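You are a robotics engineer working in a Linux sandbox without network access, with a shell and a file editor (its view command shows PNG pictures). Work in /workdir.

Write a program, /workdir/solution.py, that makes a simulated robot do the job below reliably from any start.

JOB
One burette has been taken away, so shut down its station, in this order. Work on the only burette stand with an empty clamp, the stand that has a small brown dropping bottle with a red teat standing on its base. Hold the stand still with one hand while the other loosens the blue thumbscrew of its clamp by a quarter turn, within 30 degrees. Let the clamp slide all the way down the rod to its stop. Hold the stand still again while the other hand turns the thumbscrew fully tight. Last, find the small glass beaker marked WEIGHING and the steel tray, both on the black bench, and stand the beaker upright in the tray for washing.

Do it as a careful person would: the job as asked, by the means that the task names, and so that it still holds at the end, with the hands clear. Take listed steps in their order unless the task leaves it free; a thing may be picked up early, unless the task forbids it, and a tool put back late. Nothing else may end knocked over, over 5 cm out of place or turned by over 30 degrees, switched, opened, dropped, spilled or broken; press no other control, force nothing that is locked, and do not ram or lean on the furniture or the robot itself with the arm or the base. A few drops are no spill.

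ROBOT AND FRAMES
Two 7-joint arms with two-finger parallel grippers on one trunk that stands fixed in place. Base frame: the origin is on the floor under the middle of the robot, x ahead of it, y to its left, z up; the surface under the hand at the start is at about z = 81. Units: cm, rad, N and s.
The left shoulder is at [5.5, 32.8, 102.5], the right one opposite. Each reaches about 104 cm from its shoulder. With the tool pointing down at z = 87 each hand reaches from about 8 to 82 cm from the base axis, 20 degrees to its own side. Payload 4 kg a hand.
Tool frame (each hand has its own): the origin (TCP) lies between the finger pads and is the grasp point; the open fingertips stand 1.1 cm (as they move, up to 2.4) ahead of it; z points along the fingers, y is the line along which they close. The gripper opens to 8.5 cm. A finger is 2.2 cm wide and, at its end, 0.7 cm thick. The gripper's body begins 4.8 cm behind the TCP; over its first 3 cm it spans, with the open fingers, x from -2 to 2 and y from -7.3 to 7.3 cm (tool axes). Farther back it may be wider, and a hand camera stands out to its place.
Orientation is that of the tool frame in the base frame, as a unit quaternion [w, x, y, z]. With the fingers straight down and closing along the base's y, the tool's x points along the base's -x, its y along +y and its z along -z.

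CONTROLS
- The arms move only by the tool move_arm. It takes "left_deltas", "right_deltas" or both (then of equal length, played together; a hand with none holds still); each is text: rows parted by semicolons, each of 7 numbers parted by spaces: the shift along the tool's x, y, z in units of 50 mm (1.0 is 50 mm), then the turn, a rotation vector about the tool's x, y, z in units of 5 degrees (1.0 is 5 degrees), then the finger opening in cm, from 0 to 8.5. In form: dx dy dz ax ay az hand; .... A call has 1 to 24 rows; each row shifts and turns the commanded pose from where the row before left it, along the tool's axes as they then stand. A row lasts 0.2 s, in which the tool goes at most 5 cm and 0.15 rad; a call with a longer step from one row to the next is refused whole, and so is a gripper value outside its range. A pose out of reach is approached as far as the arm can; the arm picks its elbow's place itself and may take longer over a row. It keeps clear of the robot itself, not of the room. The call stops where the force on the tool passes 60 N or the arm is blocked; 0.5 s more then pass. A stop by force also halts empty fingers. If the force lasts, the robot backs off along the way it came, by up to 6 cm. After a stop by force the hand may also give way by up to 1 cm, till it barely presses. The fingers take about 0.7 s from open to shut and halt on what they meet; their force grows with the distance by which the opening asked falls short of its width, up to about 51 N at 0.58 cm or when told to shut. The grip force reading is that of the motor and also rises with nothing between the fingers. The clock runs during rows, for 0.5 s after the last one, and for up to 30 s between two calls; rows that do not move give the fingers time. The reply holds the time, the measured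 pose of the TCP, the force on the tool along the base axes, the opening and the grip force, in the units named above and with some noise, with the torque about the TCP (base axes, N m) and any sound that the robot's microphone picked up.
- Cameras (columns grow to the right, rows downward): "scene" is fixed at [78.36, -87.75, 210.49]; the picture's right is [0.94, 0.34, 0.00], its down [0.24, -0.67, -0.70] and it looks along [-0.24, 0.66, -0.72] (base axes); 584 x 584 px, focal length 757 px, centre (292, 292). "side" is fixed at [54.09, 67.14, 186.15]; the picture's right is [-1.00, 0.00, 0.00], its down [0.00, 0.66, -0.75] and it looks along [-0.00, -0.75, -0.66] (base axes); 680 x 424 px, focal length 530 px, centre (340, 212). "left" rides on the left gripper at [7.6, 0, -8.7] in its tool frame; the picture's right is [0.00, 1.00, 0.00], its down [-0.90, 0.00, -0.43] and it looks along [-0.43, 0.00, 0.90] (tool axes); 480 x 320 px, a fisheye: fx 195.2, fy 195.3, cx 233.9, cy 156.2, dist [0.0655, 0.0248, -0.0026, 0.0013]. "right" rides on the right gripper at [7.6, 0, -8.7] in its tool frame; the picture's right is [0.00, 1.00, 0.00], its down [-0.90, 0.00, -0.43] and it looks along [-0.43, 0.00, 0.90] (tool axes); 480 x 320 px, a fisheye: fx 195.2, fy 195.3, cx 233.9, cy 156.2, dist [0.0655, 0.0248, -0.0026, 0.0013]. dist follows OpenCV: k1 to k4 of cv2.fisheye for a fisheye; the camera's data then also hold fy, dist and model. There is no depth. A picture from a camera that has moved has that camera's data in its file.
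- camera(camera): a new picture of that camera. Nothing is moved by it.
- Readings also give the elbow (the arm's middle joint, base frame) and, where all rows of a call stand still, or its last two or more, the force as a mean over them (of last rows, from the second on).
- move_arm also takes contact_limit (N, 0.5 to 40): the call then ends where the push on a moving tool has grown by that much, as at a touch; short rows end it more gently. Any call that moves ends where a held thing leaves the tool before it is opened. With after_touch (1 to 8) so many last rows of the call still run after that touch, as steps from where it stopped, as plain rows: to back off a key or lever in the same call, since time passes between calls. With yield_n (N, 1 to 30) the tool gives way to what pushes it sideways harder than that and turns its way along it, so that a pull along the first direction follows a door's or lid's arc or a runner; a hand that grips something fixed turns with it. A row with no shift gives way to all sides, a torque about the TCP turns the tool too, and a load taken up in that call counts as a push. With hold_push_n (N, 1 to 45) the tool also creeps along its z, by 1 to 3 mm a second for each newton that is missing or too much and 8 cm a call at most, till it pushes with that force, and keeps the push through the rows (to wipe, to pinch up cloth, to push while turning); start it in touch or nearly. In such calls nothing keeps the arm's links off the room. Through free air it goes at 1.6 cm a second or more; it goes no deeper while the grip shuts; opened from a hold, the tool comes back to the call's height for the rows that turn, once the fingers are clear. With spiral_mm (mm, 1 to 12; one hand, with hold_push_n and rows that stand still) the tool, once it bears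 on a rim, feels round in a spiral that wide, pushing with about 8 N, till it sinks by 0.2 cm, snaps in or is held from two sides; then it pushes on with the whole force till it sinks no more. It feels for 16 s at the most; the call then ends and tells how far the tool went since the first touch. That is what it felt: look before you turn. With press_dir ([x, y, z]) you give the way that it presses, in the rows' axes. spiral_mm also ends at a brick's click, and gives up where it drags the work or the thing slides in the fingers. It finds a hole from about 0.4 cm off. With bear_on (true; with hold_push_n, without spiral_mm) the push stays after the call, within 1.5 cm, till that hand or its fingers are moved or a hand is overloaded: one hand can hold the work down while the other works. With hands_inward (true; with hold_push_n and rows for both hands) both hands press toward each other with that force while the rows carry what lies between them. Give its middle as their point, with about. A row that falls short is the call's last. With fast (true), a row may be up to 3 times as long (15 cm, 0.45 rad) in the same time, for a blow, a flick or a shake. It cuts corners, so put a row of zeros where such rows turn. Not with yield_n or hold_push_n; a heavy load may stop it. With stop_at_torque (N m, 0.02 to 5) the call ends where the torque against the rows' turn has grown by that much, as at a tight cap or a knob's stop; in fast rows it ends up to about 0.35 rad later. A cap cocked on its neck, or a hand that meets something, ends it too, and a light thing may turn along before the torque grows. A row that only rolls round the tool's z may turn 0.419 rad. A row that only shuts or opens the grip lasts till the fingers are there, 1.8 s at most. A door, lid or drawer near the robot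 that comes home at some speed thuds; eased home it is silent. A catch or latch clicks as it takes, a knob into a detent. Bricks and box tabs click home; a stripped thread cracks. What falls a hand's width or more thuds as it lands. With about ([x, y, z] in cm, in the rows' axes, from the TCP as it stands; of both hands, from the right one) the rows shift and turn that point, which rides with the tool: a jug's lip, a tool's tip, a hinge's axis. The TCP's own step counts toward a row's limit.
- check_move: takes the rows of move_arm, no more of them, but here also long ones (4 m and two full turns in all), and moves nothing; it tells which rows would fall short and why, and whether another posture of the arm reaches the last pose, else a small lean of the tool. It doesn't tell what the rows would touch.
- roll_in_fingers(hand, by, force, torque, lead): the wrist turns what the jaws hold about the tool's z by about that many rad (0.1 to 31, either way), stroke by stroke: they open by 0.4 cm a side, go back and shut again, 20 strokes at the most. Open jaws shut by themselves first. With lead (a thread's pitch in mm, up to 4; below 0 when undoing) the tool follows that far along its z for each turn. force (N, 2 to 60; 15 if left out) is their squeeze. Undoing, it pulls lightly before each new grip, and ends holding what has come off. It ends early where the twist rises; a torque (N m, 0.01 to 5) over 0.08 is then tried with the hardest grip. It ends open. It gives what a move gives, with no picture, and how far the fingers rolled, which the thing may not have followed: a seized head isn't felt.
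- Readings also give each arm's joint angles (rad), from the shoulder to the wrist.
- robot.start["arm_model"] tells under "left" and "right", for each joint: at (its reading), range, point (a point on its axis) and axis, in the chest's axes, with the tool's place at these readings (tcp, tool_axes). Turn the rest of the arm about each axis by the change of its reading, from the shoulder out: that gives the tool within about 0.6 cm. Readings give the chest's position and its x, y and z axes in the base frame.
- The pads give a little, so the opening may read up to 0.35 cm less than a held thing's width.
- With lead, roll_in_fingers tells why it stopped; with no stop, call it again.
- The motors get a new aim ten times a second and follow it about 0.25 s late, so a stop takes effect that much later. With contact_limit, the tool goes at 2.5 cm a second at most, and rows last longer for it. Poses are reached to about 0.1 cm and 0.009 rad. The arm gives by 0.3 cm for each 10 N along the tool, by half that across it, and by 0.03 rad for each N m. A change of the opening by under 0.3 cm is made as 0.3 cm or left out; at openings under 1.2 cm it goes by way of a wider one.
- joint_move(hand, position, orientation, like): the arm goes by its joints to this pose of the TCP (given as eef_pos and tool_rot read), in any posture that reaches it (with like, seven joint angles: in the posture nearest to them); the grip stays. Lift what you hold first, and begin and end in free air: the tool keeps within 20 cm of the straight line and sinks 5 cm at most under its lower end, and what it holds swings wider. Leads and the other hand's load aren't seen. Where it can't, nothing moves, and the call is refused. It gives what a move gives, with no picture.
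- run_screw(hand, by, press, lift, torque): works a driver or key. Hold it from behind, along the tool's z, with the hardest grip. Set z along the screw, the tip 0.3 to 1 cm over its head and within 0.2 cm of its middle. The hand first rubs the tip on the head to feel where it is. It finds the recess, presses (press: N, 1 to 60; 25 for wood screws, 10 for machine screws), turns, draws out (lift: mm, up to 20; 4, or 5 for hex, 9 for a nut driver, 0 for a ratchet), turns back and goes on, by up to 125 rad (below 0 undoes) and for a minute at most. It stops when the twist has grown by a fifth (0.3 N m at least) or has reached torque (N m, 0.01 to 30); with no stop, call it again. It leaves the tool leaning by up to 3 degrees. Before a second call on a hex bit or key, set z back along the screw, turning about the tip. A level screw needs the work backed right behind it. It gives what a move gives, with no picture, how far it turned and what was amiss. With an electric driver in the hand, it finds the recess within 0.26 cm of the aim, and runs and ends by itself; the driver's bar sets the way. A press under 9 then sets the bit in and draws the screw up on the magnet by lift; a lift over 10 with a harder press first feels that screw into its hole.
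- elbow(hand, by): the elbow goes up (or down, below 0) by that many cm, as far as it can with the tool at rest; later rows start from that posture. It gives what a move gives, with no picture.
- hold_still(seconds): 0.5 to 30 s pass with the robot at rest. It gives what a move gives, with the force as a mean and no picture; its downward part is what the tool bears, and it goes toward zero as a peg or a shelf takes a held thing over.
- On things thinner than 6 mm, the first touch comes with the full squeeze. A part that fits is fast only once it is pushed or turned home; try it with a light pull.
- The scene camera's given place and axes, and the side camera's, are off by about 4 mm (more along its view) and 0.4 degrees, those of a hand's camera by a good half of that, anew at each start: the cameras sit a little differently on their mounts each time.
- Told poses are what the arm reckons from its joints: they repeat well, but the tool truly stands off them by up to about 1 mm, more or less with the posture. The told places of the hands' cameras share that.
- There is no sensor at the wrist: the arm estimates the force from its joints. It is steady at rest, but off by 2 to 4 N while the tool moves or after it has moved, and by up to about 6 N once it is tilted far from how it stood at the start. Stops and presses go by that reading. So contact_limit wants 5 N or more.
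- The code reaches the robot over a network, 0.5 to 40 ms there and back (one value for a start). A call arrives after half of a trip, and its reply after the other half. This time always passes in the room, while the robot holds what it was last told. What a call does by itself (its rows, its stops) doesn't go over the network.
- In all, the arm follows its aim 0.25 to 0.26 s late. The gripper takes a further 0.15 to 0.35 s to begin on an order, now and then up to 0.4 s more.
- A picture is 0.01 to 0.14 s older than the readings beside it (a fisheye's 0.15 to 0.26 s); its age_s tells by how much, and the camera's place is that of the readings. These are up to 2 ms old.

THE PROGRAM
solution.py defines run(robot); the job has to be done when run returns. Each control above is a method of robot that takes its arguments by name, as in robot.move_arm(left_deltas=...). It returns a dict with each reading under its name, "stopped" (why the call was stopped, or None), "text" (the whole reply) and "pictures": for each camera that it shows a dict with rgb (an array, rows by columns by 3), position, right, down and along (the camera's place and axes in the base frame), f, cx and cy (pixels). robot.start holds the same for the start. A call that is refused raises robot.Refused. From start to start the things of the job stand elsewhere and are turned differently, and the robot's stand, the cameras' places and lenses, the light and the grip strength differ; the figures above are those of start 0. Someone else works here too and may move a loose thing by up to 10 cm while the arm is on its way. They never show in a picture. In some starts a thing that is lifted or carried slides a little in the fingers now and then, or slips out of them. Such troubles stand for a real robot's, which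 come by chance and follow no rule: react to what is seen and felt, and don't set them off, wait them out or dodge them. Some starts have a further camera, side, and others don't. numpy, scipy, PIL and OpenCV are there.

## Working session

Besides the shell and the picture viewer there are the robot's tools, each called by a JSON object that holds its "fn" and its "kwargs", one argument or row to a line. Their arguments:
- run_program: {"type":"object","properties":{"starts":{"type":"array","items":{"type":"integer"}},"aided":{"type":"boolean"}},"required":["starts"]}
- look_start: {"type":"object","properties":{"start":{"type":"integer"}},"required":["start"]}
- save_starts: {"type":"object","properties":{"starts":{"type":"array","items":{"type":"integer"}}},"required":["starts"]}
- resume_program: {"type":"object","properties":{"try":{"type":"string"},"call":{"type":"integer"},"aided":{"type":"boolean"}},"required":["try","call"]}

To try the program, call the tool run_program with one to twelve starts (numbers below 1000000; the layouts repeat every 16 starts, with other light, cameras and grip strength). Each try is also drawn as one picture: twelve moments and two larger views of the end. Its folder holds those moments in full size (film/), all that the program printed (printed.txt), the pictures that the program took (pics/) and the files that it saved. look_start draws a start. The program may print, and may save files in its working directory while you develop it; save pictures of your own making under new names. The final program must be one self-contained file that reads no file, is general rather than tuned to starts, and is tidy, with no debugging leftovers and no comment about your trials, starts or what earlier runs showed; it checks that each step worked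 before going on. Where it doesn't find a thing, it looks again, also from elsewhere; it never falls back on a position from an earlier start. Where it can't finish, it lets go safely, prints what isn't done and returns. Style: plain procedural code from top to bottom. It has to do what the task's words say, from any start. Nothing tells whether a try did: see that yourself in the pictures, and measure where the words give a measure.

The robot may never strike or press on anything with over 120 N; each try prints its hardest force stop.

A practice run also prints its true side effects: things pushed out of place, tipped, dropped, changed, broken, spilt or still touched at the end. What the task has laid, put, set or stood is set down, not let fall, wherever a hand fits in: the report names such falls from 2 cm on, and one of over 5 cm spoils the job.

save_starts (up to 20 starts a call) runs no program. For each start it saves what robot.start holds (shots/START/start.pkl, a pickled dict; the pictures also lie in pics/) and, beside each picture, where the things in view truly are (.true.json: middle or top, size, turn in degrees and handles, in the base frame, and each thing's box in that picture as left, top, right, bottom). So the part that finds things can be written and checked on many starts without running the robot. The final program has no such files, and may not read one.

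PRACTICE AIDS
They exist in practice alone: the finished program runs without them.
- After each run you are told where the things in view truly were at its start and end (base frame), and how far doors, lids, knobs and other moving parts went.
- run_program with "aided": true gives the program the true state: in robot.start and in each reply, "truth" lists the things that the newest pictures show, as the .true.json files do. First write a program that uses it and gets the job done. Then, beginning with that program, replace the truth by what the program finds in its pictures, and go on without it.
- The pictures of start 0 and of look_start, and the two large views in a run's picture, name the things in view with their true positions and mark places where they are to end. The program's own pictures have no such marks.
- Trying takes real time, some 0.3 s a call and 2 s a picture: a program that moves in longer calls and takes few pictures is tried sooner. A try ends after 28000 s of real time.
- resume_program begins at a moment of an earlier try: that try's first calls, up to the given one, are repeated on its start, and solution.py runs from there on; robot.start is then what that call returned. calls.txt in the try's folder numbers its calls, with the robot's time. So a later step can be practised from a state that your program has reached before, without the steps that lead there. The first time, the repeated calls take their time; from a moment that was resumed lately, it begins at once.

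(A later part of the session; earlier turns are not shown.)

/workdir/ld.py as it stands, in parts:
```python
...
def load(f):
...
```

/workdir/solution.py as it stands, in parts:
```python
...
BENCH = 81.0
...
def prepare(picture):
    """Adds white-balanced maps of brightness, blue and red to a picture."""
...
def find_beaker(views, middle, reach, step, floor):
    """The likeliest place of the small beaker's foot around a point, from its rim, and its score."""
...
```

View /workdir/v/a.png

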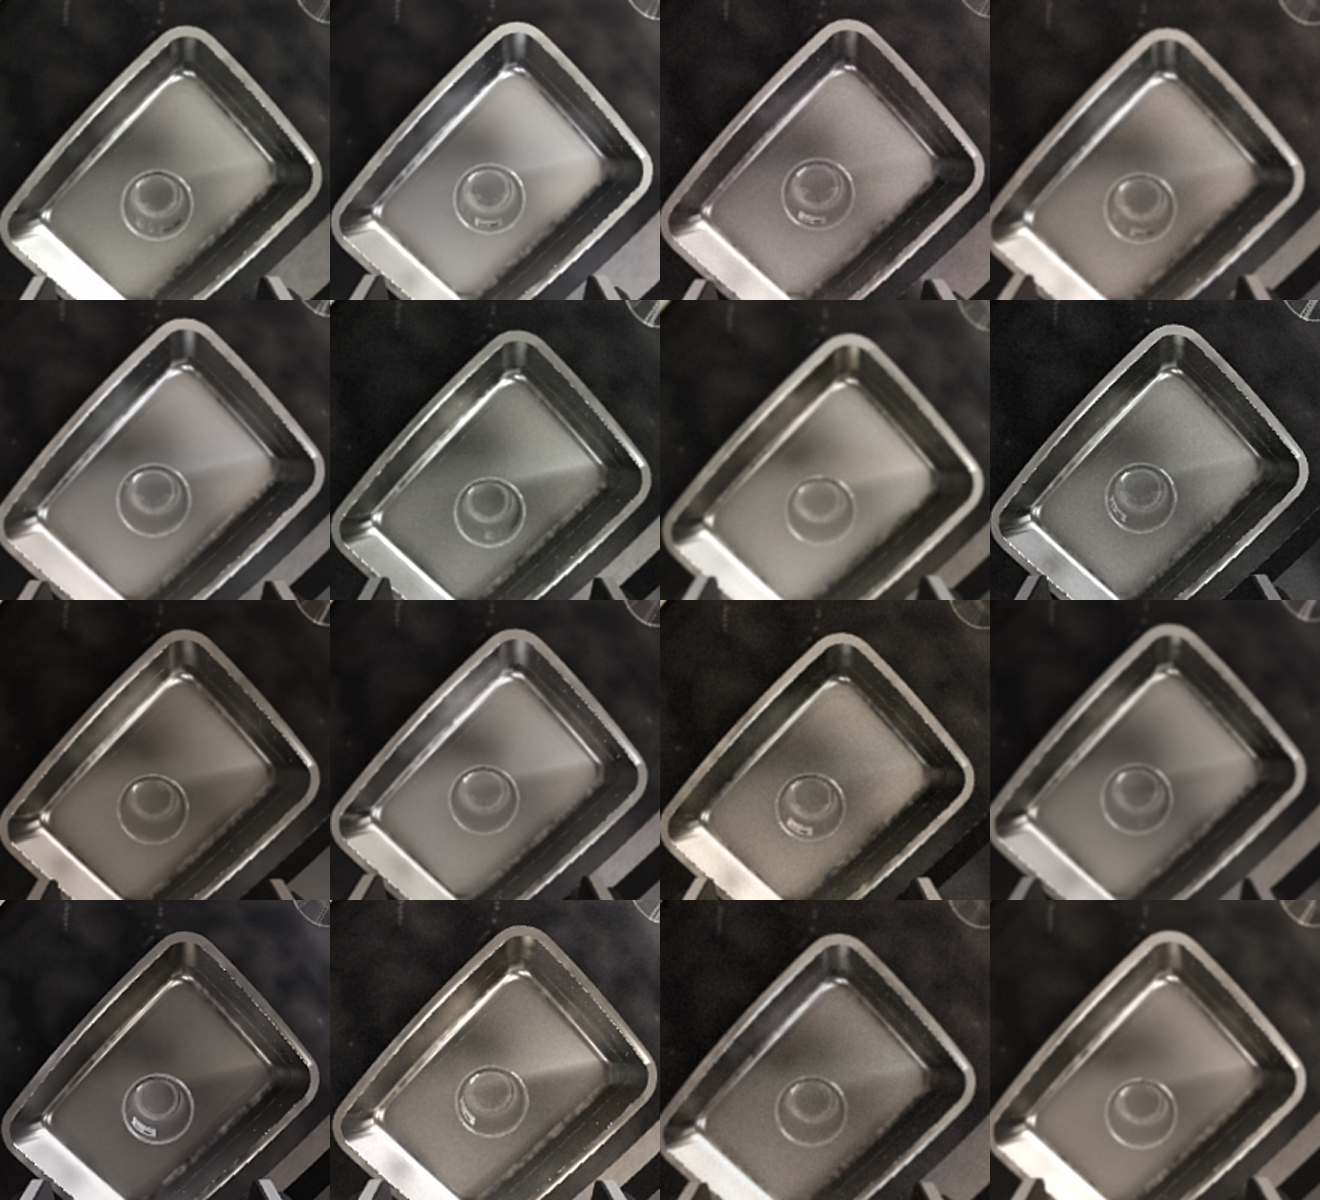

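```bash
cd /workdir && python3 - <<'E'
import glob,json,numpy as np,cv2
exec(open('solution.py').read())
for d in ('030_start54','030_start55','030_start59','031_start68'):
    fs=sorted(glob.glob('runs/%s/pics/*_left.json'%d))[15:]
    o=[]
    for f in fs:
        p=json.load(open(f)); p['rgb']=cv2.imread(f[:-4]+'png')[:,:,::-1]
        v=prepare(p); c=v['position']+v['axes'][2]*(v['position'][2]-86.6)/-v['axes'][2][2]
        foot,s=find_beaker([v],c,[16,16],.2,BENCH); o.append('%s(%.1f,%.1f|%.2f)'%(f[-13:-10],*foot[:2],s))
    print(d,' '.join(o))
E
```

```text
030_start54 083(52.4,12.4|1.00) 086(53.5,5.2|0.98) 088(53.5,5.1|1.00) 090(53.6,5.1|1.00) 092(53.6,5.1|1.00) 098(52.9,5.4|0.65) 109(47.2,-20.1|0.89)
030_start55 083(59.4,24.2|1.00) 086(59.3,24.2|1.00) 088(58.8,31.9|0.65) 090(58.8,31.8|1.00) 092(58.8,31.8|1.00) 094(58.8,31.8|1.00) 101(59.5,32.6|0.39) 107(59.7,31.8|1.00) 109(59.6,31.8|1.00) 111(59.6,31.8|1.00) 117(58.8,31.8|0.55) 128(47.3,-10.3|0.87)
030_start59 083(37.3,26.3|0.86) 086(37.2,26.3|0.86) 088(36.8,17.8|0.57) 090(36.9,17.7|0.84) 092(36.8,17.9|0.84) 094(36.8,17.8|0.90) 101(25.4,14.3|0.18) 112(36.8,-23.5|0.28)
031_start68 084(35.2,18.2|1.00) 086(40.9,18.4|1.00) 088(43.6,18.6|1.00) 090(43.6,18.6|1.00) 093(43.6,18.5|1.00) 095(43.6,18.5|1.00) 101(42.5,18.4|0.25) 112(42.0,-9.7|0.91)
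```

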